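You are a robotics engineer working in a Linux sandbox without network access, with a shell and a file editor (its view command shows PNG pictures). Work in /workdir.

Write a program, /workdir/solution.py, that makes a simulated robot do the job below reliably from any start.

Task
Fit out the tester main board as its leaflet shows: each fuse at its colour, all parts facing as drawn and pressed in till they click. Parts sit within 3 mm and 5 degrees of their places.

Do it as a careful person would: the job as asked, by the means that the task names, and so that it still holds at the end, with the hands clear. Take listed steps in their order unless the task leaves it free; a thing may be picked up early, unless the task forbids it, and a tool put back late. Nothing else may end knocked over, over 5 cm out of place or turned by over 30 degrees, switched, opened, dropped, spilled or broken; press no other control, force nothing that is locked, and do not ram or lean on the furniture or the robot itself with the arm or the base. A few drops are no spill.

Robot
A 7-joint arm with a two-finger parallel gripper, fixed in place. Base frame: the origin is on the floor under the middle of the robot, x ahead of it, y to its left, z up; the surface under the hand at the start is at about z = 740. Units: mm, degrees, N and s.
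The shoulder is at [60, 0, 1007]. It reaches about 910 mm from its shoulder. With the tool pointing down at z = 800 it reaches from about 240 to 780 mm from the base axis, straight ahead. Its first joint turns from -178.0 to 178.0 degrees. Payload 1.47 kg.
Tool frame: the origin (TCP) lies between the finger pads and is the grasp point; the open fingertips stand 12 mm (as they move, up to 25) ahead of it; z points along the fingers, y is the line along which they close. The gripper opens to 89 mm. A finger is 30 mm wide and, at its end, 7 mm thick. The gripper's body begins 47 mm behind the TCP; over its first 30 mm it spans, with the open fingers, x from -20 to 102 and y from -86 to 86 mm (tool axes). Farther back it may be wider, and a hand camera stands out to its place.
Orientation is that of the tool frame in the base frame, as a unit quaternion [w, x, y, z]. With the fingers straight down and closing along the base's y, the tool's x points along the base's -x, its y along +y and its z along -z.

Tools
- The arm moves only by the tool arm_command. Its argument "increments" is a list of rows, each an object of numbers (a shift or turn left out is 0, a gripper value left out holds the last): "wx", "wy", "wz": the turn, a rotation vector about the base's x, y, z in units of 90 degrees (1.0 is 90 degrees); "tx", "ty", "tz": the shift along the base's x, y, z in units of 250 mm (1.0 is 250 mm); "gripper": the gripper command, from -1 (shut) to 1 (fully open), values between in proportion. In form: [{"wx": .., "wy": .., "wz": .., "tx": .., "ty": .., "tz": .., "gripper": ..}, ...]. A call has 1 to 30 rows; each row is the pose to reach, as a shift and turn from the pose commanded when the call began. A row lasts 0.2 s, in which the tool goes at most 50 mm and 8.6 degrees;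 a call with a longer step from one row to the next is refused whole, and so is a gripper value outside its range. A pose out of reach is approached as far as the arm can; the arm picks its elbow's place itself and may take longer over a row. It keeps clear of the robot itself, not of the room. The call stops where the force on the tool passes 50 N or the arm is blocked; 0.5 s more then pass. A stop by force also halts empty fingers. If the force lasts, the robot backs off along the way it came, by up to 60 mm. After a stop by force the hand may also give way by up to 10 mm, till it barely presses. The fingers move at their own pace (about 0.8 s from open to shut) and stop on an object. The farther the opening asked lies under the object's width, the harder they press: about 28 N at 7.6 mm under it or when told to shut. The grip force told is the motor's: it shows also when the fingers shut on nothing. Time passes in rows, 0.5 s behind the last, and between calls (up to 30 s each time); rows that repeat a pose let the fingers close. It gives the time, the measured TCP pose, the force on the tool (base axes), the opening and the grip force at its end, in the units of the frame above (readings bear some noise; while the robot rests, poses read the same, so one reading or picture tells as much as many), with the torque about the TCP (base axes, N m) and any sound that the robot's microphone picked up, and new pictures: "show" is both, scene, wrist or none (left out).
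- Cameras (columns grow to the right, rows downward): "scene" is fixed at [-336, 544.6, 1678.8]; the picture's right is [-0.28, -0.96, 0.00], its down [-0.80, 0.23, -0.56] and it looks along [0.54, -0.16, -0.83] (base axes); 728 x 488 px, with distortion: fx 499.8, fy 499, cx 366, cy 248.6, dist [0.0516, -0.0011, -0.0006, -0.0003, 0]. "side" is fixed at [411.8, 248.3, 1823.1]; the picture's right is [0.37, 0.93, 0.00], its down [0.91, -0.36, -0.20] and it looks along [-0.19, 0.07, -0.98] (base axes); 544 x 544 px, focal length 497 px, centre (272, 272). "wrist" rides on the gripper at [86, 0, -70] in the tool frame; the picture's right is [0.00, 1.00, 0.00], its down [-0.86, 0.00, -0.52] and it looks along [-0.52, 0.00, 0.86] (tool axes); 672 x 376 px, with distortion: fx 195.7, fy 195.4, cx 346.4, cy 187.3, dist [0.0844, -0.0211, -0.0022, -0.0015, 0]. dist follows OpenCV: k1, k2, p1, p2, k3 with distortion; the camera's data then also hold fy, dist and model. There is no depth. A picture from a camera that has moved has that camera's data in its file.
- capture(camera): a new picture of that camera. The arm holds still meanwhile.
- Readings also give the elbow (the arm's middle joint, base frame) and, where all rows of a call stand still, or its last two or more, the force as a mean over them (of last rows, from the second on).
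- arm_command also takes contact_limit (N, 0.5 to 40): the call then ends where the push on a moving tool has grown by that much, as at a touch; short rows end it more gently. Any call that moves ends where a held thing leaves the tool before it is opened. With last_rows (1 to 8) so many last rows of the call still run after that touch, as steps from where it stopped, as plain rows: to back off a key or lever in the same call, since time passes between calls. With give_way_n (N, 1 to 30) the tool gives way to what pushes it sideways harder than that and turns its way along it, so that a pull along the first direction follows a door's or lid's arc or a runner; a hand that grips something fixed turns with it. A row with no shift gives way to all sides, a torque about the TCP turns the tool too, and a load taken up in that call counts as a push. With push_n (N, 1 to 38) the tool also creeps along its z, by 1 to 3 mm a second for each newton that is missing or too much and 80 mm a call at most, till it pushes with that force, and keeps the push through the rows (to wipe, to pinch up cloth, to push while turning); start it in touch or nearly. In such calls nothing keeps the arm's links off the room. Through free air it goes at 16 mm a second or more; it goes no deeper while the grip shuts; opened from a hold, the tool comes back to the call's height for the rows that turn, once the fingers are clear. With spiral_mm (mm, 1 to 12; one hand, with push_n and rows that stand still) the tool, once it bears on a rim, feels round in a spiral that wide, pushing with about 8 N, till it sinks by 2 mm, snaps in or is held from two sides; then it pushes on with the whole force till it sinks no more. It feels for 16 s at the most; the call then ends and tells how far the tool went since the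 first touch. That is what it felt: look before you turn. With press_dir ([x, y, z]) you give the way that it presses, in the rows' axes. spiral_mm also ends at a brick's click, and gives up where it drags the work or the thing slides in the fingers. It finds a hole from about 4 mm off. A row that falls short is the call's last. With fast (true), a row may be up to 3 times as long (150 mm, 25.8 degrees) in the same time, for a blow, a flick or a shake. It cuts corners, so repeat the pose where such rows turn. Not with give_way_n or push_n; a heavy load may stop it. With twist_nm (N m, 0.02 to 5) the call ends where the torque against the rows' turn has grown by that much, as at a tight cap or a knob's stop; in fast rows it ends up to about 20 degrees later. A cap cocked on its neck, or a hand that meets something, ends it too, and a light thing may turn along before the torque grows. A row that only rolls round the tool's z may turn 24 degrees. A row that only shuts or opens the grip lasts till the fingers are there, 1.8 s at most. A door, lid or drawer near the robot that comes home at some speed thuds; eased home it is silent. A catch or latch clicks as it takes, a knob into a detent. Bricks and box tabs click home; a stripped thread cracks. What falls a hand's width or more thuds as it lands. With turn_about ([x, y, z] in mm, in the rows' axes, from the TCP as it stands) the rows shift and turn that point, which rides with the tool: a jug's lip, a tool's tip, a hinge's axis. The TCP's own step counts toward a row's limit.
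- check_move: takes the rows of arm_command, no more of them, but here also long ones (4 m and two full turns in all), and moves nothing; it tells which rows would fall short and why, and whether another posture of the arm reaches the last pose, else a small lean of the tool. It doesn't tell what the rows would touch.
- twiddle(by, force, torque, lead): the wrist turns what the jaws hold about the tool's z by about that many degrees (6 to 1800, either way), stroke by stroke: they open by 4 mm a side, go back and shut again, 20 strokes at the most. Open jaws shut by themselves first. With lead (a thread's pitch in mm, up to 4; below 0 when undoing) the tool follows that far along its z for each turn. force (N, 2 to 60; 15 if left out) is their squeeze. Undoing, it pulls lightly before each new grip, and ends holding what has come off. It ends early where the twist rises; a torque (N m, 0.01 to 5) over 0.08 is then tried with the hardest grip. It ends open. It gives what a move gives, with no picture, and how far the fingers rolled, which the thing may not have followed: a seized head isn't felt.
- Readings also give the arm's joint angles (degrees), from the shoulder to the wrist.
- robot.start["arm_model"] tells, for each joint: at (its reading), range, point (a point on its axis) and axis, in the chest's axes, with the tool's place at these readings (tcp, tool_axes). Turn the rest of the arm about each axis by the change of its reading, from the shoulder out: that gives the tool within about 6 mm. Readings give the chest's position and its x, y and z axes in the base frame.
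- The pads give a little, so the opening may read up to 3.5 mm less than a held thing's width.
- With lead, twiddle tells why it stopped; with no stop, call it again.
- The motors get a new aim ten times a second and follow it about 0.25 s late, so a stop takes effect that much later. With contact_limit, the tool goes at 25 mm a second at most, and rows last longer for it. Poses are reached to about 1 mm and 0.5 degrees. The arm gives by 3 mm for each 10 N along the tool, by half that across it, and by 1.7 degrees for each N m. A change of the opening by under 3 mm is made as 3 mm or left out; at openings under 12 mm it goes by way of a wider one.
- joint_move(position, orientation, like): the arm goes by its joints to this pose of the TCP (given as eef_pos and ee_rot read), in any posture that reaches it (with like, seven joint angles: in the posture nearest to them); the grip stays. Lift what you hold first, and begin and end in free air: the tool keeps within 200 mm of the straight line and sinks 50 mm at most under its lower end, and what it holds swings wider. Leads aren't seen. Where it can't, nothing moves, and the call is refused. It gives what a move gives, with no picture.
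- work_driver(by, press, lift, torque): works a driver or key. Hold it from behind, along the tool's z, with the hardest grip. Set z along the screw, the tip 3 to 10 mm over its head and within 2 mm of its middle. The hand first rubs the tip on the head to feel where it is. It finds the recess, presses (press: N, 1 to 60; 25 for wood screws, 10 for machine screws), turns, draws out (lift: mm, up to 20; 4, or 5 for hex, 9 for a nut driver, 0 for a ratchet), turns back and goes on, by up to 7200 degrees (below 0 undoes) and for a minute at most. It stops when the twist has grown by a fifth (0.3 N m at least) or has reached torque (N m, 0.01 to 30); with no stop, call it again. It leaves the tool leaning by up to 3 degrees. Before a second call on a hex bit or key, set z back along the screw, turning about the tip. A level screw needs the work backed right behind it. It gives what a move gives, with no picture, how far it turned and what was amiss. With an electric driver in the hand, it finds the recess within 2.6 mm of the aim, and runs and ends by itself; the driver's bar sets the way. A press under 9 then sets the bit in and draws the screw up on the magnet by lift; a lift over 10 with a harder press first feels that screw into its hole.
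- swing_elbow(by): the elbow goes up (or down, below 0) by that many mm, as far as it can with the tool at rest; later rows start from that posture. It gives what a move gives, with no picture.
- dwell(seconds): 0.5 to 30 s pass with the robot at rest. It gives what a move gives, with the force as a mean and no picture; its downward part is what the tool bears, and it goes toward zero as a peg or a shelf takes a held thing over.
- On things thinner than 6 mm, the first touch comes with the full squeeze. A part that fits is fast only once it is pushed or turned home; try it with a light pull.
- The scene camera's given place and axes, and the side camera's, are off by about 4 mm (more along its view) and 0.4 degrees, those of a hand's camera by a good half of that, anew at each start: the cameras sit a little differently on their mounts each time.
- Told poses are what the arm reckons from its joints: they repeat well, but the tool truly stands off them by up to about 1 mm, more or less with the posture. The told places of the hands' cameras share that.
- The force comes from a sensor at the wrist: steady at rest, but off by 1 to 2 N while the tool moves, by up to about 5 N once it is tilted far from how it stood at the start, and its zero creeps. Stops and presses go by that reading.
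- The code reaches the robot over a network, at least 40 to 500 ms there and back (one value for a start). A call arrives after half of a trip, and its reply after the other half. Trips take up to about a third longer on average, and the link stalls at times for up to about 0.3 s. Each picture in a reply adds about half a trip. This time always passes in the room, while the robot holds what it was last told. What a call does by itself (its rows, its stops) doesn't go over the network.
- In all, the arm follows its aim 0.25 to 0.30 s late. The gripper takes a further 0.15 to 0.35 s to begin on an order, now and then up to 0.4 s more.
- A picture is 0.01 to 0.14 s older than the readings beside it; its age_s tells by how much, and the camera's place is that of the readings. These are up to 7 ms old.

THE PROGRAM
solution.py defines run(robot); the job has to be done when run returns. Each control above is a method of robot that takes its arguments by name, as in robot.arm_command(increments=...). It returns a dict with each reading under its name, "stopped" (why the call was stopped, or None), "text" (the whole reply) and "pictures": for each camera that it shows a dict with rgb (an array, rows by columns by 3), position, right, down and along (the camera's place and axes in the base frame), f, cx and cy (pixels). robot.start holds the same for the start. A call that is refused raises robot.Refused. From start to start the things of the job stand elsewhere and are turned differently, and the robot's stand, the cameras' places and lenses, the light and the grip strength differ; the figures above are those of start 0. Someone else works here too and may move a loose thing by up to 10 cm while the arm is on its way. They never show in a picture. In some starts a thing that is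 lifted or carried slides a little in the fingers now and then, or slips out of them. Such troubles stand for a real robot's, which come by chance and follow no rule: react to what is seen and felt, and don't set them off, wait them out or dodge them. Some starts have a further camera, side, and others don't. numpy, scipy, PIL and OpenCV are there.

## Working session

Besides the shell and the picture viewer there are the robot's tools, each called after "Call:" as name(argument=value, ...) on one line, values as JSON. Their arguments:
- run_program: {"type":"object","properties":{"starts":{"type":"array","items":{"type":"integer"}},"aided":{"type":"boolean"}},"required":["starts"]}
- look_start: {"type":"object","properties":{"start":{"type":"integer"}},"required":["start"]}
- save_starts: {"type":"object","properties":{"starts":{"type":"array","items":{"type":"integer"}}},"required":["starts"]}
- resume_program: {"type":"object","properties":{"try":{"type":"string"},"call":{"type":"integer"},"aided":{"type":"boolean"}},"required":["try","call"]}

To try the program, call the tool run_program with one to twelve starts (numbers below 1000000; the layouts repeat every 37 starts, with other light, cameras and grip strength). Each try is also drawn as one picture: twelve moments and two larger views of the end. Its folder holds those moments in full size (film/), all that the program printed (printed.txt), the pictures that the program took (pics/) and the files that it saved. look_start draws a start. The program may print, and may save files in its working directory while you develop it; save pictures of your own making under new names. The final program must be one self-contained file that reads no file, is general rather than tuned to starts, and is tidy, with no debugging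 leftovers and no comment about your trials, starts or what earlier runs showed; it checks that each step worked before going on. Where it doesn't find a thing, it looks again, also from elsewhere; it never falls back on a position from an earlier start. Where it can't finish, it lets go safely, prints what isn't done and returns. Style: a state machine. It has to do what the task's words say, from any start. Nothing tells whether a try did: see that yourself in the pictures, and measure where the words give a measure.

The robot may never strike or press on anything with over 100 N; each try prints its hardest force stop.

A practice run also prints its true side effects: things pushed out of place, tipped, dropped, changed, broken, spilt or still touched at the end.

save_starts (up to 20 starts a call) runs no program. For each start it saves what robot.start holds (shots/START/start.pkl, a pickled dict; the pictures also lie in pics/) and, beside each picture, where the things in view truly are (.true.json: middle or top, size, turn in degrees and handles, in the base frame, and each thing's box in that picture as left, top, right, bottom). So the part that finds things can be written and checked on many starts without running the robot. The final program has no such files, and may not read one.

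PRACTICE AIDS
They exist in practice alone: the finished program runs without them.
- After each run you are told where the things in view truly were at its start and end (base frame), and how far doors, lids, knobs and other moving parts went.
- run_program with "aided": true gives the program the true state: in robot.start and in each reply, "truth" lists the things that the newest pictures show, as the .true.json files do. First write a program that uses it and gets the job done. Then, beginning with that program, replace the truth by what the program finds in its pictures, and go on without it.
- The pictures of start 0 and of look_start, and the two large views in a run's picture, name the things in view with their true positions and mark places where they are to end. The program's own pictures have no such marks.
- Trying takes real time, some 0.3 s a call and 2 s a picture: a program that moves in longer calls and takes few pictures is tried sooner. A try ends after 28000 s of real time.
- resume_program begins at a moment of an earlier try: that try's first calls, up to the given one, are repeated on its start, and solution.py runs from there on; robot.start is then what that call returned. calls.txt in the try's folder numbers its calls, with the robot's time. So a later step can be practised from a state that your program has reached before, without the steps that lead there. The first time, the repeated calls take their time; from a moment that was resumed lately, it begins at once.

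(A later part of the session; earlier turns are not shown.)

```bash
cd /workdir/dev; export OMP_NUM_THREADS=1 OPENBLAS_NUM_THREADS=1; python3 build.py >/dev/null; grep -n -A32 "HANG" ../runs/047_start112/log.txt | cut -c1-200 | head -120; python3 rp.py f 047_start112 62 63 70 71 72 73; cat ../src/16_paint.py; cat ../src/32_bench.py | head -70
```

```text
73:  HANG
74-  pink 63 14000 [-276,-47,76] 875.00
75-  TROUBLE the part slipped out of the fingers [-275,-47,54] w 0.00  [77,49,4,71,-3,60,-59]
76-  EXAMINE [-275,-47,0] [64, 65, 66] cpu1 dropped []
77-    new orange fuse [-247,-45,21.8] [-0,-0,1] q 3.89 l 2029
78-  EXAMINE [-275,-47,51] [67, 68, 69] cpu1 dropped []
79-    [-0.2,0,-0,-0.2,0.7,-0] orange fuse [-247,-45,21.7] [-0,-0,1] q 3.85 l 2307
80-[940s] PLAN orange fuse [-247,-45,22] up[-0.0,-0.0,1.0] x h12 +14 -7>-8 s3.4 IN 60 cpu1
81-  confirm 70 True [-0.3,0.3,-0] q [3.9,3.9] a 662
82:  HANG
83-  pink 71 32784 [-274,-42,77] 959.70
84-  wait 992.80 [-275,-44,53] F [-0.6,-0,4.2] w 29.20
85-  pink 72 418 [-274,-44,74] 994.60
86-  pink 73 175 [-275,-43,96] 996.80
87:  HANG done 42.70
88-  replan orange fuse [-247,-45,22] up[-0.0,-0.0,1.0] x h12 +14 -7>-8 s3.4 IN 60
89-  inhand 74 [-0.1,0.1,-0.1,0,0,0] c 0.21 e 0.05 a 735 w 29.60 [0.4,0.4,0.8,0.8]
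90-  TROUBLE the orange fuse does not show in the fingers [58,-12.6,105] w 29.60  [49,32,2,90,-1,64,7]
91-  replan BACK
92-  EXAMINE [-247,-45,21.7] [75, 76, 77] cpu2 dropped []
93-    [17,4.4,-15.1,149,40,-72] orange fuse [-233,-42,-0.4] [0.1,0.8,-0.6] q 3.01 l 14
94-  EXAMINE [60,-20,14.7] [78, 79, 80] cpu1 dropped []
95-  EXAMINE [-275,-43,51] [81, 82, 83] cpu1 dropped []
96-    [1.4,-0.9,1.9,-0.1,0.4,-3.7] orange fuse [-232,-43,1.5] [0.1,0.8,-0.6] q 2.85 l 669
97-[1061s] PLAN red fuse [-340,-124,-11] up[0.0,1.0,0.1] x h9 +14 4>4 s-1.2 park[-275,-121]up[0,1,0] cpu1 q 4.01 l 2735
98-  confirm 84 True [0.2,0,0] q [4,4] a 821
99-  inhand 85 [-0,-0.5,-0,0,0,0] c 1.66 e 0.69 a 787 w 29.20 [3.8,3.8,3.7]
100-[1094s] PLAN red fuse [-275,-125,-11] up[0.0,1.0,0.1] x h7 +14 42>-45 s-2.0 IN -52 cpu1
101-  confirm 86 True [0.6,0.1,1.1] q [4.3,4.3] a 823
102-  inhand 87 [0.1,-0.1,0.1,0,0,0] c 0.82 e 0.78 a 823 w 29.20 [3,3,3.1]
103-  push True 30 from [-0.1,0.5,10.1] to [-0.3,-0.2,-1.2,0.4,-0.2,-0.2] 13s Fmax [0.5,-2.2,14.7] 
104-[1141s] PLAN orange fuse [-232,-43,1] up[0.1,0.8,-0.6] x h0 +0 20>20 s-16.5 DRAG park[-274,-14]up[0,1,-1] cpu2
105-  confirm 88 False [0,0,0] q [2.8,2.9] a 824
106-  EXAMINE [-232,-43,1.5] [89, 90, 91] cpu1 dropped []
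107-    [-16,-4.5,-14.9,-8,41,-4.4] orange fuse [-249,-47,-10.5] [-0,1,0.1] q 4.18 l 892
108-[1165s] PLAN orange fuse [-249,-47,-11] up[-0.0,1.0,0.1] x h7 +14 -34>52 s-4.1 IN 60 cpu0
109-  confirm 92 True [0.1,0.4,-0.2] q [4.3,4.3] a 611
110-  inhand 93 [0.1,0.3,0.1,0,0,0] c 2.45 e 0.56 a 263 w 29.20 [2.5,2.5,2.5]
111-  push True 30 from [-0.4,-0.2,9.3] to [-0.2,-0.1,0.2,0,-0.1,0.3] 12s Fmax [0.3,-2.9,15.2] 
112-[1222s] PLAN None cpu1
113-  EXAMINE [-168,-123,-9.8] [94, 95, 96] cpu4 dropped [('green fuse', [-160.0, -128.0, -10.0], np.float64(1.6))]
114-    new green fuse [-60,-65,50] [1,0.2,0.1] q 2.14 l 1150
115-[1239s] PLAN green fuse [-60,-65,50] up[1.0,0.2,0.1] y h13 +14 52>-30 s0.9 IN -108 cpu1 q 2.14 l 1150
116-  EXAMINE [-60,-65,50] [97, 98, 99] cpu4 dropped [('green fuse', [-62.0, -61.0, 52.0], np.float64(-0.9))]
117-    [0.2,0.2,0,0,-0,0.1] controller [-24,-105,-4.7] [-0,0,1] q 2.57 l 1920
118-  swing True [14,0,-0,138,4,32,-14] [31,1,-17,138,4,32,-15] []
119-SURVEY 23 parts 17 cpu8 missing [] mount [-0.6,-1.1,2.4,-0.3,0.1,0.1]
PAINT = {name: i for i, name in enumerate(PAINTS)}
GREY, LEVELS = 150, 48


def tones(rgb):
    r, g, b = np.moveaxis(rgb / 255 + 0.06, -1, 0)
    return np.stack([np.log((r + g + b) / 3), np.log(r / g), np.log(b / g)], -1)


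@lru_cache(None)
def colour_table():
    """Log likelihood of every quantised colour under every paint."""
    level = ((np.arange(LEVELS) + 0.5) / LEVELS) ** 1.5 * 300
    tone = tones(grid(level, level, level))[:, None]
    table = []
    for mixture in map(np.array, PAINTS.values()):
        weight, mean, spread = mixture[:, 0], mixture[:, 1:4], mixture[:, 4:]
        bells = np.exp(-0.5 * (((tone - mean) / spread) ** 2).sum(-1)) / spread.prod(1)
        table.append(np.log(bells @ weight + 0.3))
    return np.array(table, np.float32).T.copy()


def colour_numbers(rgb):
    level = np.minimum((np.maximum(rgb, 0) / 300) ** (1 / 1.5) * LEVELS, LEVELS - 1).astype(int)
    return level @ [LEVELS ** 2, LEVELS, 1]


# ---------------------------------------------------------------- finding the board

FREE = np.diag([1.0, 1, 1, 3, 3, 3])
LEVEL, SLIDE = FREE[[0, 1, 2, 5]], FREE[[0, 1, 5]]


def from_above(view, xs, ys, z):
    """The picture laid out on a level plane, with rows along x."""
    at = view.project(grid(xs, ys, [z])).reshape(len(xs), len(ys), 2)
    shown = cv2.remap(1 - view.blind, at, None, cv2.INTER_NEAREST)
    return cv2.remap(view.rgb, at, None, cv2.INTER_LINEAR) * shown[..., None]


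def spot_board(views, height):
    """A rough pose of the green board between its pink foams, or None; views are in the base frame."""
    ticks, near = np.arange(-960, 961, 8.0), np.arange(-320, 321, 8.0)
    green = pink = np.float32(0)
    for view in views:
        r, g, b = np.moveaxis(from_above(view, ticks, ticks, height) + 8, 2, 0)
        green = green + (g > 1.15 * np.maximum(r, b))
        pink = pink + ((r > 1.22 * g) & (b > 0.85 * g) & (r > 1.15 * b))
    best, found = 400, None
    for yaw in range(-180, 180, 3):
        R = about(Z, yaw)
        x, y = abs(grid(near, near) @ R[:2, :2]).T.reshape(2, len(near), -1)
        board = 1.5 * ((x < 140) & (y < 84)) - 0.5 * ((x < 165) & (y < 109))
        foams = 1.0 * ((abs(x - 238) < 52) & (y < 90)) - ((x < 175) & (y < 90))
        fits = [cv2.filter2D(np.minimum(seen, 2), -1, mask.astype(np.float32))
                for seen, mask in ((green, board), (pink, foams))]
        score = (fits[0] + fits[1]) * (np.minimum(*fits) > 100)
        score *= np.add.outer(ticks * R[0, 1], ticks * R[1, 1]) > 0
        i, j = np.unravel_index(score.argmax(), score.shape)
        if score[i, j] > best:
            best, found = score[i, j], pose(R, (ticks[i], ticks[j], height))
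    return found


def table_colours(view):
    """The picture's colours at places where there is mostly bare table."""
    points = grid(np.arange(-400, 400, 8), np.arange(-175, 220, 8), [TABLE])
    x, y = abs(points[:, 0]), points[:, 1]
    spot, shown = view.spots(points[(x > 335) | (y < -100) & (x < 185) | (y < -155) | (y > 125) & (x > 240)])
    return view.rgb[spot][shown]


def balance(view, gain):
    """Takes out the camera's colour cast with `gain`, then evens out the exposure."""
    colours = table_colours(view) * gain
    greys = colours[norm(tones(colours)[:, 1:], axis=1) < 0.1].mean(1)
    view.tint *= gain * (np.clip(GREY / np.median(greys), 0.8, 1.25) if len(greys) > 60 else 1)


def climb(score, poses, moves, pivot, rounds, brood=16):
    """Improves each pose by ever smaller random mixes of some moves; gives poses and scores."""
    rng = np.random.default_rng(0)
    for i in range(rounds):
        mix = rng.normal(size=(len(poses), brood, len(moves))) * 0.75 ** i
        mix *= rng.random(mix.shape) < 0.6
        mix[:, 0] = 0
        tries = nudged(poses[:, None], mix @ moves, pivot)
        scores = score(tries.reshape(-1, 4, 4)).reshape(-1, brood)
        poses = tries[np.arange(len(tries)), scores.argmax(1)]
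    return poses, scores.max(1)


def align_edges(shape, patches, T, moves, reaches):
    """Moves a pose till the shape's edges lie on the pictures'; also gives the share that then do."""
    for reach in reaches:
        found = [patch.edges(shape, T, 1.5, reach, patch.depth) for patch in patches]
```

View /tmp/a.png

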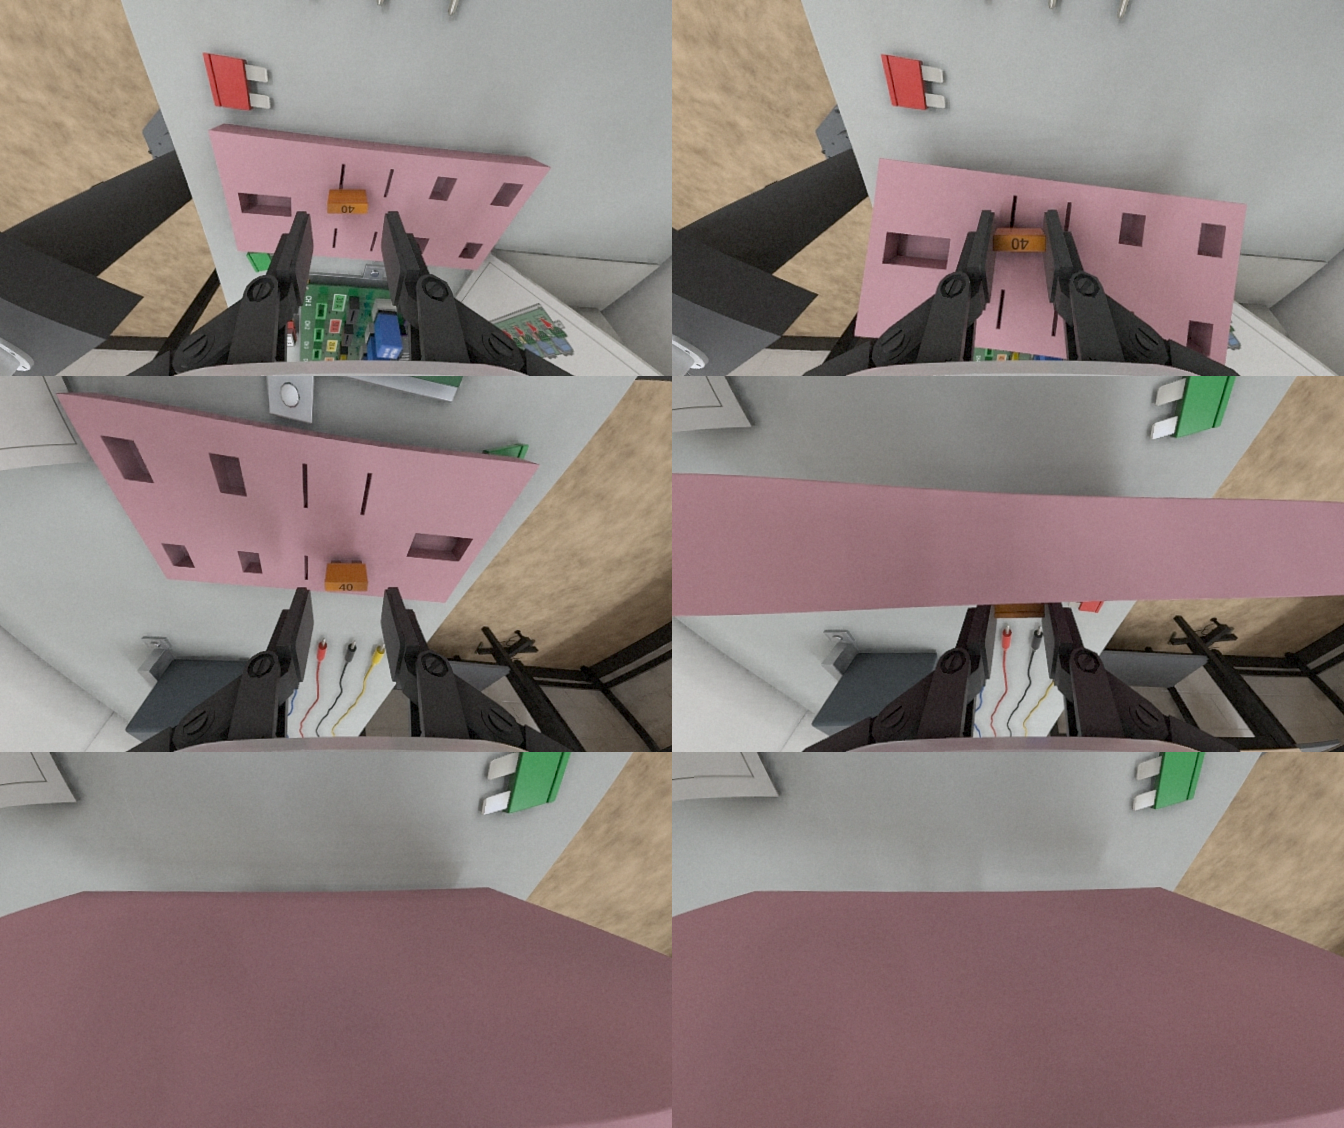

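```bash
cd /workdir; ls runs | awk -F_ '{a[$1]=a[$1]" "substr($2,6)} END{for(k in a) print k":"a[k]}' | sort | tail -28 | cut -c1-120; for d in runs/03[0-9]_start1 runs/03[0-9]_start7; do echo "== $d"; head -c 900 $d/printed.txt; done 2>/dev/null | cut -c1-170 | head -120
```

```text
023: 9
024: 9
025: 20
026: 20
027: 20 5 7
028: 37 39 40 41 42 43 45 47 48 49 50 51
029: 48
030: 7
031: 7
032: 51
033: 51
034: 1
035: 9
036: 1
037: 7
038: 7
039: 39 41
040: 75 76 77 78 80 83 84 85 88 94
041: 14
042: 14
043: 118 126 127 128 129 130 131 133
044: 118 126 127 128 129 130 131 133
045: 118
046: 118
047: 112 113 117 124 125 134 136 137
048: 112 118 75 81
049: 112 118 75 81
050: 112 118 81
== runs/034_start1
[-275.2  -45.7   10.8] [-20.3 -22.1   6.4] [  0.   1. -83.]
before [-0.2  0.1  0.3  0.   0.  -0.2] [-0.2  0.1  0.2] 42.9 90 
[-0.03, -0.02, 0.01] [-0.04, 0.19, 0.2]
hang [-0.  -0.2  9.6 -0.   0.1  0.3] [0.1 0.4 0.1] 0.0 124 
    [-0.04, 0.03, 0.01] [0.27, -0.01, 0.38]
hang [-0.  -0.2  9.6 -0.   0.1  0.3] [-0.1  0.4  0.1] 0.0 154 
    [-0.06, 0.02, 0.01] [0.23, 0.3, 0.09]
hang [-0.  -0.2  9.6 -0.   0.1  0.3] [-0.1  0.4  0.1] 0.0 185 
    [-0.07, 0.03, 0.01] [0.17, 0.36, 0.1]
hang [-0.  -0.2  9.6 -0.   0.1  0.3] [-0.1  0.4  0.1] 0.0 215 
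    [-0.06, 0.02, 0.01] [0.12, 0.35, 0.08]
part [-254.9  -40.4   14.3] [-0.01 -0.    1.  ] 4.2 foam [-234.  -18.] [ 0.   0.  -0.9]
== runs/036_start1
before [ 0.2 -0.1  0.2] [-0.2  0.2  0. ] [-0.3  0.3  0. ] [-0.03 -0.04  0.01] 20.0 94 
grip [-0.6 -0.1  0.5] [-0.3 -0.   1.2] [ 0.1 -0.6  1.7] [ 0.39 -0.06 -0.09] 8.5 98 
grip [-0.6  0.   0.4] [-0.4 -0.3  1. ] [-0.5  0.2  0.3] [ 0.06 -0.18 -0.03] 8.5 100 
hang [ 0.3 -0.2  7.9] [-0.4 -0.5 -0. ] [-0.7  0.4 -1.2] [-0.09  0.04  0.06] 8.1 103 
Traceback (most recent call last):
  File "solution.py", line 2193, in run
    if k in (0,3,6): a.look(False)
                     ~~~~~~^^^^^^^
  File "solution.py", line 2095, in g
    if after: after(r,pre,_tm.process_time()-t,*a,**k)
              ~~~~~^^^^^^^^^^^^^^^^^^^^^^^^^^^^^^^^^^^
TypeError: _looked() takes 4 positional arguments== runs/030_start7
[-298.5  -26.6   11. ]
grip 0.05 [-1.1  0.3 -0.1  0.  -0.1  0.3] [-0.5  1.5  1.9] 28.7 111 
grip 0.34 [-0.8  0.5  0.2 -0.1 -0.2  0. ] [-0.8 -0.6  2.8] 29.7 112 stopped in row 3: the force on the tool passed its
grip -0.22 [-1.1  1.4  0.1 -0.  -0.   0. ] [ 0.8  1.8 -0.1] 28.7 114 
  0.07 -0.14 [-0.7  0.3  0.3  0.3  0.1  0. ] [ 0.4 -0.3  2.1] 28.7 119 the force on the tool passed its limit at 50 N (th
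  0.28 0.23 [-1.3 -0.2  1.3  0.7  0.4 -0.2] [0.1 0.4 1.8] 29.0 124 the force on the tool passed its limit at 50 N (th
  0.58 0.50 [-0.6 -0.1  0.7  1.3  0.7 -0.3] [-0.1  1.2  2.3] 28.7 128 
  0.68 0.48 [-0.7 -0.4  1.1  2.6  0.7  0.1] [-1.1  2.5  3.5] 29.7 133 
  0.39 0.63 [-1.2 -0.7  1.1  3.7  0.8  0. ] [-0.3  0.   7.7] 30.0 138 
  -0.02 0.00 [-1.2 -3.9 -0.5  5.3  0.8  0.1] [-0.1  0.4  2.4] 0.0 143 
  0.03 0.02 [-1.2 -4.5 -0.5  6.6  0.9  0.2] [ 0.4 -0.6  4. ] 0.0 148 
  0.04 0.02 [-0.8 -5.  -0== runs/031_start7
[-298.4  -26.5   11. ] [-43.6  -3.1   6.6] [ 0. -0. 96.]
before [-0.3 -0.1  0.2  0.   0.1  0.2] [0.4 0.1 0. ] 43.6 110 
[0.03, 0.04, -0.01] [0.23, -0.24, -0.01]
hang [ 0.2  0.2 11.4 -0.3 -0.2 -0.2] [0.4 0.8 1.8] 28.7 144 
    [-0.06, -0.18, -0.07] [0.07, -0.25, 6.07]
hang [ 0.2  0.3 10.4 -0.3 -0.3 -0. ] [ 2.2 -0.5 10.1] 29.0 175 
    [0.07, -0.09, -0.01] [0.03, -0.19, 6.54]
hang [ 0.4  0.5  9.1 -0.3 -0.3 -0.2] [ 0.1 -0.   0. ] 0.0 206 
    [0.03, 0.01, -0.01] [0.11, -0.14, 2.08]
hang [ 0.4  0.5  9.1 -0.3 -0.3 -0.2] [ 0.1 -0.   0.1] 0.0 236 
    [0.02, 0.01, -0.01] [0.14, -0.12, -0.03]
hang [ 0.4  0.5  9.1 -0.3 -0.3 -0.2] [ 0.1 -0.   0.1] 0.0 267 
    [0.03, 0.01, 0.0] [0.06, -0.18, 0.02]
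hang [ 0.4  0.5  9.1 -0.3 -0.3 -0.2] [ 0.1 -0.1 -0.1] 0.0 297 
    [0.04, 0.0, 0.0] [-0.02, -0.13, -0.1]
hang [ 0.4  0.5  9.1 -0.3 -0.3 -0.2] [ 0.1 -0.1  0. ] 0.0 328 
    [0.02, -0.01, -0.01] [-0.01, -0== runs/037_start7
before [ 0.7 -0.3 -0. ] [ 0.3 -0.  -0.1] [ 0.4 -0.1 -0.1] [ 0.    0.06 -0.01] 19.5 114 
grip [ 0.7 -0.6  0.2] [0.2 0.  1.4] [ 0.1 -1.   3.7] [ 0.14 -0.2  -0.07] 8.9 118 
grip [ 0.7 -0.8 -0.1] [ 0.2 -0.1  1.7] [-0.1 -0.8  3.7] [0.01 0.08 0.03] 8.9 121 
hang [-0.4  0.5  8.8] [ 0.2 -0.1 -0.2] [-0.1  0.1  0.2] [ 0.09 -0.06  0.05] 8.9 124 
Traceback (most recent call last):
  File "solution.py", line 2193, in run
    if k in (0,3,6): a.look(False)
                     ~~~~~~^^^^^^^
  File "solution.py", line 2095, in g
    if after: after(r,pre,_tm.process_time()-t,*a,**k)
              ~~~~~^^^^^^^^^^^^^^^^^^^^^^^^^^^^^^^^^^^
TypeError: _looked() takes 4 positional arguments but== runs/038_start7
off 6.36528689511448
before [-0.3 -0.4  0.2 -0.3] [ 0.4  0.1 -0.1] [-0.01  0.07 -0.  ] 10.6 0.0 115 
press [-0.3 -0.1 -2.5 -0.3] [ 0.6 -0.1  2. ] [-0.01  0.07 -0.  ] 10.6 0.0 116 
press [-0.3 -0.1 -2.6 -0.3] [ 2.2 -2.7  8. ] [-0.08  0.02 -0.  ] 10.6 0.1 118 
twist [-0.5  0.5 -2.6 -4.2] [ 1.9 -1.9  9.5] [-0.09 -0.02  0.11] 10.6 0.3 119 
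twist [-0.1  1.4 -2.8 -8.3] [ 0.9 -0.6  8.3] [-0.11 -0.01  0.02] 11.2 2.1 120 
twist [ -0.7   0.4  -2.7 -12. ] [ 1.6 -1.1  9.9] [-0.1  -0.01  0.09] 10.9 1.5 121 
twist [ -1.    0.5  -2.7 -16.3] [ 0.7 -0.6  9.3] [-0.16 -0.23  0.02] 11.6 2.8 123 
twist [ -0.2  -0.1  -2.8 -19.9] [ 0.4 -1.5 11. ] [ 0.01 -0.04 -0.01] 10.9 0.6 124 stopped in row 3: the force on
back [ -0.4   1.1  -2.8 -11.9] [ 0.7 -0.3  2.2] [-0.01  0.04 -0.  ] 10.6 0.4 126 
part [-299.   -25.8   10.6] [-0.   -0.01  1.  ] 3.7 foam [-254.  -34.] [  0.    0.  -12.6] [-45.6  -1.9   6.2] [-0.7 -0.5 
```

```bash
cd /workdir; cat src/50_plan.py
```

```text
# ---------------------------------------------------------------- planning

GRASP = np.dtype([("pose", float, (4, 4)), ("attitude", int), ("span", int), ("width", float),
                  ("hold", float), ("opening", int), ("score", float)])


@lru_cache(None)
def grasps_of(shape):
    """Ways to hold a shape by two opposite sides.

    Each has the tool's pose in the shape's frame, a number for its attitude, the shape's greatest
    span between the fingers, the width gripped, and the side of a square as large as the contact.
    """
    found = []
    for axis in range(3):
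        cells = grid(*[[0] if a == axis else np.arange(shape.bounds[0, a] + 0.4, shape.bounds[1, a], 1.5) for a in range(3)])
        inside = np.delete((cells[:, None] > shape.low - 0.4) & (cells[:, None] < shape.high + 0.4), axis, 2).all(2)
        cells, inside = cells[inside.any(1)], inside[inside.any(1)]
        top, bottom = np.where(inside, shape.high[:, axis], -99).max(1), np.where(inside, shape.low[:, axis], 99).min(1)
        for angle in np.arange(0, 360, 7.5):
            across = np.eye(3)[axis]
            along = about(across, angle) @ np.roll(across, 1)
            side = np.cross(across, along)
            u, v = cells @ side, cells @ along
            offset, tip = grid(np.arange(-18, 19, 3.0), np.r_[5:16:0.75, 16:31:1.5]).T
            middle, tip = offset + u[cells[:, 2] >= 0].mean(), tip + v.min()
            margin = np.minimum(15.5 - abs(u - middle[:, None]), tip[:, None] - v)
            high, low = np.where(margin > -1.5, top, -99).max(1), np.where(margin > -1.5, bottom, 99).min(1)
            snug = np.exp(np.minimum((top - bottom) - (high - low)[:, None], 0) / 2)
            hold = 1.5 * np.sqrt((snug * np.clip(margin / 1.5 + 0.2, 0, 1) * (cells[:, 2] >= 0)).sum(1))
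            places = (np.outer(middle, side) + np.outer(tip - finger_tip(np.clip(high - low, 0, 88)), along)
                      + np.outer(high + low, across) / 2)
            for sign in (1, -1):
                rows = np.zeros(len(hold), GRASP)
                rows["pose"] = pose(np.transpose([sign * side, sign * across, along]), places)
                rows["attitude"], rows["span"], rows["width"], rows["hold"] = len(found), round(shape.size[axis]), high - low, hold
                rows["score"] = 5 * np.minimum(hold / 18, 1) ** 0.5 - abs(offset) / 25 - (tip - v.min()) / 60 - (0, 0.7, 2)[axis]
                found.append(rows[hold > 4.5])
    return np.concatenate(found)


def room(relief, tools, spans, openings):
    """A score for the room that the hand has at each pose; minus infinity where it does not fit."""
    scores = np.full(len(tools), -np.inf)
    upright = (tools[:, 2, 2] < -0.34) & (abs(tools[:, 2, 1]) < 0.75)
    for width, opening in set(zip(spans[upright], openings[upright])):
        fingers, body = finger_points(width, opening), body_points(opening)
        each = np.flatnonzero(upright & (spans == width) & (openings == opening))
        tight = relief.gap(tools[each], fingers, Relief.TIGHT)
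        slanted = np.flatnonzero(abs(tools[each, 2, 1]) > 0.08)
        for back in (8, 16, 25):
            on_the_way = relief.gap(backed(tools[each[slanted]], back), fingers, Relief.TIGHT)
            tight[slanted] = np.minimum(tight[slanted], on_the_way)
        each, tight = each[tight > 0], tight[tight > 0]
        clearance = relief.gap(tools[each], body, Relief.ROOMY)
        each, tight, clearance = (values[clearance > 4] for values in (each, tight, clearance))
        scores[each] = (np.minimum(tight, 2.5) / 6 + np.minimum(clearance, 16) / 12
                        + 1.5 * (relief.gap(tools[each], fingers, Relief.SNUG) > 0)
                        + 0.5 * (relief.gap(tools[each], fingers, Relief.ROOMY) > 0)
                        - 3.5 * (1.1 + tools[each, 2, 2]) ** 2 - 4 * tools[each, 2, 1] ** 2 - 3.7)
    return scores


def best_of_each(groups, scores, count):
    """The numbers of the best member of each group, the best first."""
    order = np.argsort(-scores)[:np.isfinite(scores).sum()]
    return order[np.sort(np.unique(groups[order], return_index=True)[1])][:count]


def resting(shape, down):
    """The pose of a shape on the table over the origin, with one of its directions pointing down."""
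    T = pose(swing(np.array(down), -Z)) @ pose(p=-shape.middle)
    return lifted(T, TABLE - shape.lowest(T))


def on_bare_table(T, grasps, play):
    return grasps["score"] + room(Relief([]), T @ grasps["pose"], grasps["span"], grasps["span"] + play)


@lru_cache(None)
def sequels(shape, down, for_seat):
    """The best grasps on a resting shape; to go on to a seat they have to come from near its top."""
    grasps = grasps_of(shape)
    scores = on_bare_table(resting(shape, down), grasps, 14) - 5 * for_seat * grasps["pose"][:, 2, 2]
    return grasps[best_of_each(grasps["attitude"], scores, 4 if for_seat else 16)]


def touches(part, tools, width):
    """Grasps of a width from poses of the tool in the bench frame."""
    grasps = np.zeros(len(tools), GRASP)
    grasps["pose"], grasps["attitude"] = inv(part.pose) @ tools, np.arange(len(tools))
    grasps["span"] = grasps["width"] = width
    return grasps


class Plan:
    """To take a part with a grasp and bring it to a goal, which is a seat or a place on the table.

    `manner` names the state that deals with the part once the hand is over it.
    """

    def __init__(self, part, grasp, goal, seat, postures, score=0, manner="pick"):
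        self.part, self.grasp, self.goal, self.seat, self.score = part, grasp.copy(), goal, seat, score
        (self.pick_posture, self.place_posture), self.manner = postures, manner


class Planner:
    """Finds ways to move one part; one that is in the way has to leave its place."""
    RELEASE = 8

    def __init__(self, arm, scene, part, in_the_way=False):
        self.arm, self.scene, self.part, self.shape, self.in_the_way = arm, scene, part, part.shape, in_the_way
        self.relief = arm.relief(scene.bodies(part))
        self.picks, self.postures = np.zeros(0, GRASP), {}

    def handiness(self, tools, spans, openings):
        """The room for the hand at some poses, less a rough cost of stretching or folding the arm."""
        reach = norm(tools[:, :3, 3] - 250 * tools[:, :3, 2] - self.arm.model.shoulder, axis=1)
        return room(self.relief, tools, spans, openings) - (np.maximum(abs(reach - 470) - 180, 0) / 70) ** 2

    def skewed(self, grasps, skew):
        """Grasps turned about the vertical, which take the part by its edges."""
        grasps["pose"] = inv(self.part.pose) @ nudged(self.part.pose, (0, 0, 0, 0, 0, skew), self.shape.middle) @ grasps["pose"]
        across = inv(grasps["pose"])[:, 1] @ np.c_[self.shape.corners.reshape(-1, 3), np.ones(8 * len(self.shape.low))].T
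        grasps["span"], grasps["width"] = np.minimum(4 * np.ceil(abs(across).max(1) / 2), 74), np.nan
        grasps["score"] -= np.maximum(12 - grasps["hold"], 0) * abs(skew) / 60
        return grasps

    def find_picks(self, skew=0):
        """Lists the grasps by which the part can be lifted from where it lies."""
        grasps = grasps_of(self.shape).copy()
        if self.scene.wedge(self.part) is not None:
            upright = (self.part.pose @ grasps["pose"])[:, 2, 2] < -0.95
            return self.rate(grasps[upright & (grasps["span"] > 20)])
        return self.rate(self.skewed(grasps[grasps["hold"] > 7], skew) if skew else grasps)

    def rate(self, grasps, plays=((14, 0), (8, 0.6), (4, 1.6))):
        """Lists those of some grasps that the arm can take, with an opening, a score and a posture for each."""
        tools, fits = self.part.pose @ grasps["pose"], np.full(len(grasps), -np.inf)
        for play, cost in plays:
            tight = np.flatnonzero(fits < -1.2 - cost)
            score = self.handiness(tools[tight], grasps["span"][tight], grasps["span"][tight] + play) - cost
            better = tight[score > fits[tight]]
            fits[better], grasps["opening"][better] = score[score > fits[tight]], grasps["span"][better] + play
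        grasps["score"] += fits
        for failed in self.part.failed_grasps:
            grasps["score"] -= 2 * np.exp(-(angle_between(tools, failed) / 25) ** 2)
        leaders = best_of_each(grasps["attitude"], grasps["score"], 90)
        cost = np.full(grasps["attitude"].max() + 1, np.inf)
        if len(leaders):
            q, strain = self.arm.postures(tools[leaders], self.relief)
            cost[grasps["attitude"][leaders]] = strain.min(1)
            self.postures = dict(zip(grasps["attitude"][leaders], q[np.arange(len(q)), strain.argmin(1)]))
        grasps["score"] -= cost[grasps["attitude"]]
        self.picks = grasps[np.isfinite(grasps["score"])]
        return self

    def holding(self, plan):
        """Leaves only the grasp that the hand has on the part."""
        self.picks, self.postures = np.array([plan.grasp]), {plan.grasp["attitude"]: plan.pick_posture}
        return self

    def best(self, grasps, goals, scores, groups, seat=None, manner="pick"):
        """The best plan among pairs of a grasp and a goal, once the room and the reach there count."""
        tools = goals @ grasps["pose"]
        scores = scores + self.handiness(tools, grasps["span"], grasps["span"] + self.RELEASE)
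        leaders = best_of_each(groups, scores, 36)
        if len(leaders):
            q, strain = self.arm.postures(tools[leaders], self.relief)
            first = np.array([self.postures[attitude] for attitude in grasps["attitude"][leaders]])
            total = scores[leaders, None] - strain - (abs(q - first[:, None]).max(2) / 250) ** 2
            i, j = np.unravel_index(total.argmax(), total.shape)
            if np.isfinite(total[i, j]):
                grasp, goal = grasps[leaders[i]], goals[leaders[i]]
                return Plan(self.part, grasp, goal, seat, (first[i], q[i, j]), total[i, j], manner)

    def insertion(self, seat):
        """A plan that takes the part straight to a seat."""
        firm = self.picks[(self.picks["hold"] > 5.5) & (self.picks["score"] > self.picks["score"].max() - 6)]
        turns = [np.eye(4), HALF_TURN][:1 + self.part.kind.reversible]
        grasps, flip = np.tile(firm, len(turns)), np.repeat(np.arange(len(turns)), len(firm))
        scores = grasps["score"] + np.minimum(grasps["hold"] - 10, 0) / 4
        return self.best(grasps, (seat @ turns)[flip], scores, 2 * grasps["attitude"] + flip, seat)

    def spots(self):
        """Places on the bare table, well apart, and a score for each."""
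        free = cv2.distanceTransform((self.relief.height[0] < TABLE + 1).astype(np.uint8), cv2.DIST_L2, 5)
        places = grid(np.arange(-375, 361, 5), np.arange(-145, 141, 5))
        clear, way = free[tuple((places - Relief.CORNER).astype(int).T)], norm(places - self.part.middle[:2], axis=1)
        reach = norm(places - self.arm.model.shoulder[:2], axis=1)
        brink = np.minimum(places[:, 1] - BENCH.bounds[0, 1], BENCH.bounds[1, 0] - places[:, 0])
        scores = (np.minimum(clear - 40, 0) / 12 + np.minimum(brink - 60, 0) / 25 - way / 700
                  - (np.maximum(abs(reach - 470) - 120, 0) / 120) ** 2 - 3 * (self.in_the_way & (way < 70)))
        scores[(clear < self.shape.size.max() / 2 + 6) | (places[:, 1] > 50) & (abs(places[:, 0]) < 280)] = -np.inf
        chosen = []
        while len(chosen) < 7 and np.isfinite(scores.max()):
            chosen.append((places[scores.argmax()], scores.max()))
            scores[norm(places - chosen[-1][0], axis=1) < 70] = -np.inf
        return chosen

    def prospects(self, goals, down, for_seat=True):
        """How handy the part is to take up at each of some poses with a direction pointing down."""
        again = sequels(self.shape, down, for_seat)
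        tools, spans = (goals[:, None] @ again["pose"]).reshape(-1, 4, 4), np.tile(again["span"], len(goals))
        return self.handiness(tools, spans, spans + (14 if for_seat else 8)).reshape(len(goals), -1).max(1)

    def parking(self, downs, cost=0):
        """A plan that sets the part down, handy to take up again, with one of some directions pointing down."""
        options, spots = [], self.spots()
        for down in map(tuple, downs):
            rest = resting(self.shape, down)
            picks = best_of_each(self.picks["attitude"], on_bare_table(rest, self.picks, self.RELEASE), 8)
            goals = [(pose(about(Z, yaw), (*place, 0)) @ rest, worth) for place, worth in spots for yaw in range(0, 360, 30)]
            if len(picks) and goals:
                later = self.prospects(np.array([goal for goal, _ in goals]), down)
                later = np.maximum(later - max(later.max(), -3), -5)
                options += [(i, goal, worth + bonus) for i in picks for (goal, worth), bonus in zip(goals, later)]
        if options:
            each, goals, worth = map(np.array, zip(*options))
            for former in self.part.places + [self.part.pose]:
                worth -= 3 * (norm((goals - former)[:, :3, 3], axis=1) < 60) * (angle_between(goals, former) < 50)
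            return self.best(self.picks[each], goals, self.picks["score"][each] + worth - cost, np.arange(len(each)))

    def steady_rests(self):
        """The ways to rest that are square and not too tall; the low controller also settles from a slant."""
        rests = self.shape.rests
        slants = -about(Y, (-20, 20)) @ Z if self.shape is CONTROLLER else rests[:0]
        return np.concatenate([rests[(abs(rests).max(1) > 0.97) & (abs(rests) @ self.shape.size < 45)], slants])

    def shifting(self, cost=0):
        """A plan that sets the part down elsewhere, as nearly the same way up as it can rest."""
        rests = self.steady_rests()
        likeness = -rests @ self.part.pose[2, :3]
        return self.parking(rests[likeness > likeness.max() - 0.3], cost)

    def turns_left(self, down):
        """How often a part that rests with a direction pointing down has to be set down anew."""
        return 1.0 * (abs(down[..., 1]) < 0.7) if self.part.kind.reversible else np.round(down[..., 2] + 1)

    def idling(self):
        """The cost of a move that turns the part no nearer to its seat."""
        return 0 if self.in_the_way else 3 + 4 * min(self.part.moves, 5)

    def plan(self, seats):
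        """The best plan with the listed grasps, counting each further handling against it; None if there is none."""
        if not len(self.picks):
            return None
        plans, now = [], self.turns_left(-self.part.pose[2, :3])
        for plan in filter(None, map(self.insertion, seats)):
            plans.append(plan)
            if plan.score > 1.5:
                return plan
        rests = self.steady_rests()
        turns = self.turns_left(rests) + 0.25 * (abs(rests[:, 0]) > 0.5)
        for left in np.unique(turns):
            cost = 1.5 + 2.5 * (left - np.clip(now - 1, 0, left)) + (left >= now) * self.idling()
            if all(plan.score < self.picks["score"].max() - cost for plan in plans):
                plans += filter(None, [self.parking(rests[turns == left], cost)])
        return best_plan(plans)

    def fetching(self):
        """The best plan that takes the part askew, to set it down where it is handier."""
        return best_plan(self.find_picks(skew).shifting(6 + self.idling()) for skew in (-40, -20, 20, 40))

    def tippiness(self, ways, top):
        """For some level directions, the tilting torque of a drag at the part's top against what its base can take."""
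        corners = apply(self.part.pose, self.shape.corners.reshape(-1, 3))
        base = (corners - self.part.middle)[corners[:, 2] < corners[:, 2].min() + 2.5]
        sides = about(Z, np.arange(0, 360, 10)) @ X
        return 0.7 * (top - TABLE) * (ways @ sides.T / np.maximum((base @ sides.T).max(0), 1)).max(1)

    def dragging(self):
        """A plan that slides the part over the table, under the shut fingers, to where it is handier."""
        shape, T, middle = self.shape, self.part.pose, self.part.middle
        top = Relief([(shape, T)]).height[(Relief.SNUG, *(middle[:2] - Relief.CORNER).astype(int))]
        if shape.lowest(T) > TABLE + 2.5:
            return None
        leans = turn([0 * X] + [angle * axis for angle in (-40, -20, 20, 40) for axis in (X, Y)])
        R = (about(Z, np.arange(0, 360, 30))[:, None] @ leans @ DOWNWARD).reshape(-1, 3, 3)
        low_edges = -np.sign(R[:, 2].round(2)) * (15.5, 7, finger_tip(0))
        tools = pose(R, np.r_[middle[:2], top]) @ pose(p=-low_edges)
        picks = self.rate(touches(self.part, tools, 0), [(0, 0)]).picks
        changes = grid(*[np.arange(-75, 76, 15)] * 2, [0], [0], [0], (0, -45, 45, -90, 90))
        shares = np.linspace(0, 1, 11)
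        paths = nudged(T, changes[:, None] * shares[:, None], shape.middle)
        rubbing = (self.relief.gaps(paths, shape.wire(5)[0], Relief.TIGHT) < -2.5).sum(2)
        ends = apply(paths[:, -1], shape.middle[None])[:, 0]
        free = (rubbing <= rubbing[:, :1] * (shares < 0.45)).all(1) & (ends[:, 0] < 365) & (ends[:, 1] > -150)
        if not len(picks) or not free.any():
            return None
        goals = paths[free, -1]
        worth = self.prospects(goals, tuple(-T[2, :3]), False) - abs(changes[free]).sum(1) / 120 - 4 - self.idling()
        worth -= 8 * np.maximum(self.tippiness(unit(changes[free, :3]), top) - 1, 0)
        each, best = grid(range(len(picks)), np.argsort(-worth)[:10]).T.astype(int)
        halfway = room(self.relief, paths[free, 5][best] @ picks["pose"][each], picks["span"][each], picks["span"][each])
        scores = picks["score"][each] + worth[best] + halfway / 4
        return self.best(picks[each], goals[best], scores, np.arange(len(each)), manner="drag")

    def slide_out(self):
        """The least level shift that takes the held part from under anything that overhangs it."""
        shifts = grid(*[np.arange(-12, 13, 2)] * 2, [1.5])
        moves = pose(p=shifts)
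        free = self.relief.gap(moves @ self.part.pose, self.shape.wire(5)[0], Relief.TIGHT) > -3
        free &= self.relief.gap(moves @ self.arm.tool, finger_points(*[round(self.arm.width)] * 2), Relief.TIGHT) > -1
        if free.any() and self.shape.lowest(self.part.pose) < TABLE + 3:
            return shifts[free][norm(shifts[free], axis=1).argmin(), :2]
        return np.zeros(2)

    def sidesteps(self):
        """Small level shifts of the held part, those into the most open space first."""
        shifts = 5 * np.array([X, -X, Y, -Y])
        gaps = self.relief.gaps(pose(p=2 * shifts + 4 * Z) @ self.part.pose, self.shape.wire(5)[0], Relief.SNUG)
        return shifts[np.argsort((gaps < 0).sum(1)), :2]


def best_plan(plans):
    return max(filter(None, plans), key=lambda plan: plan.score, default=None)
```

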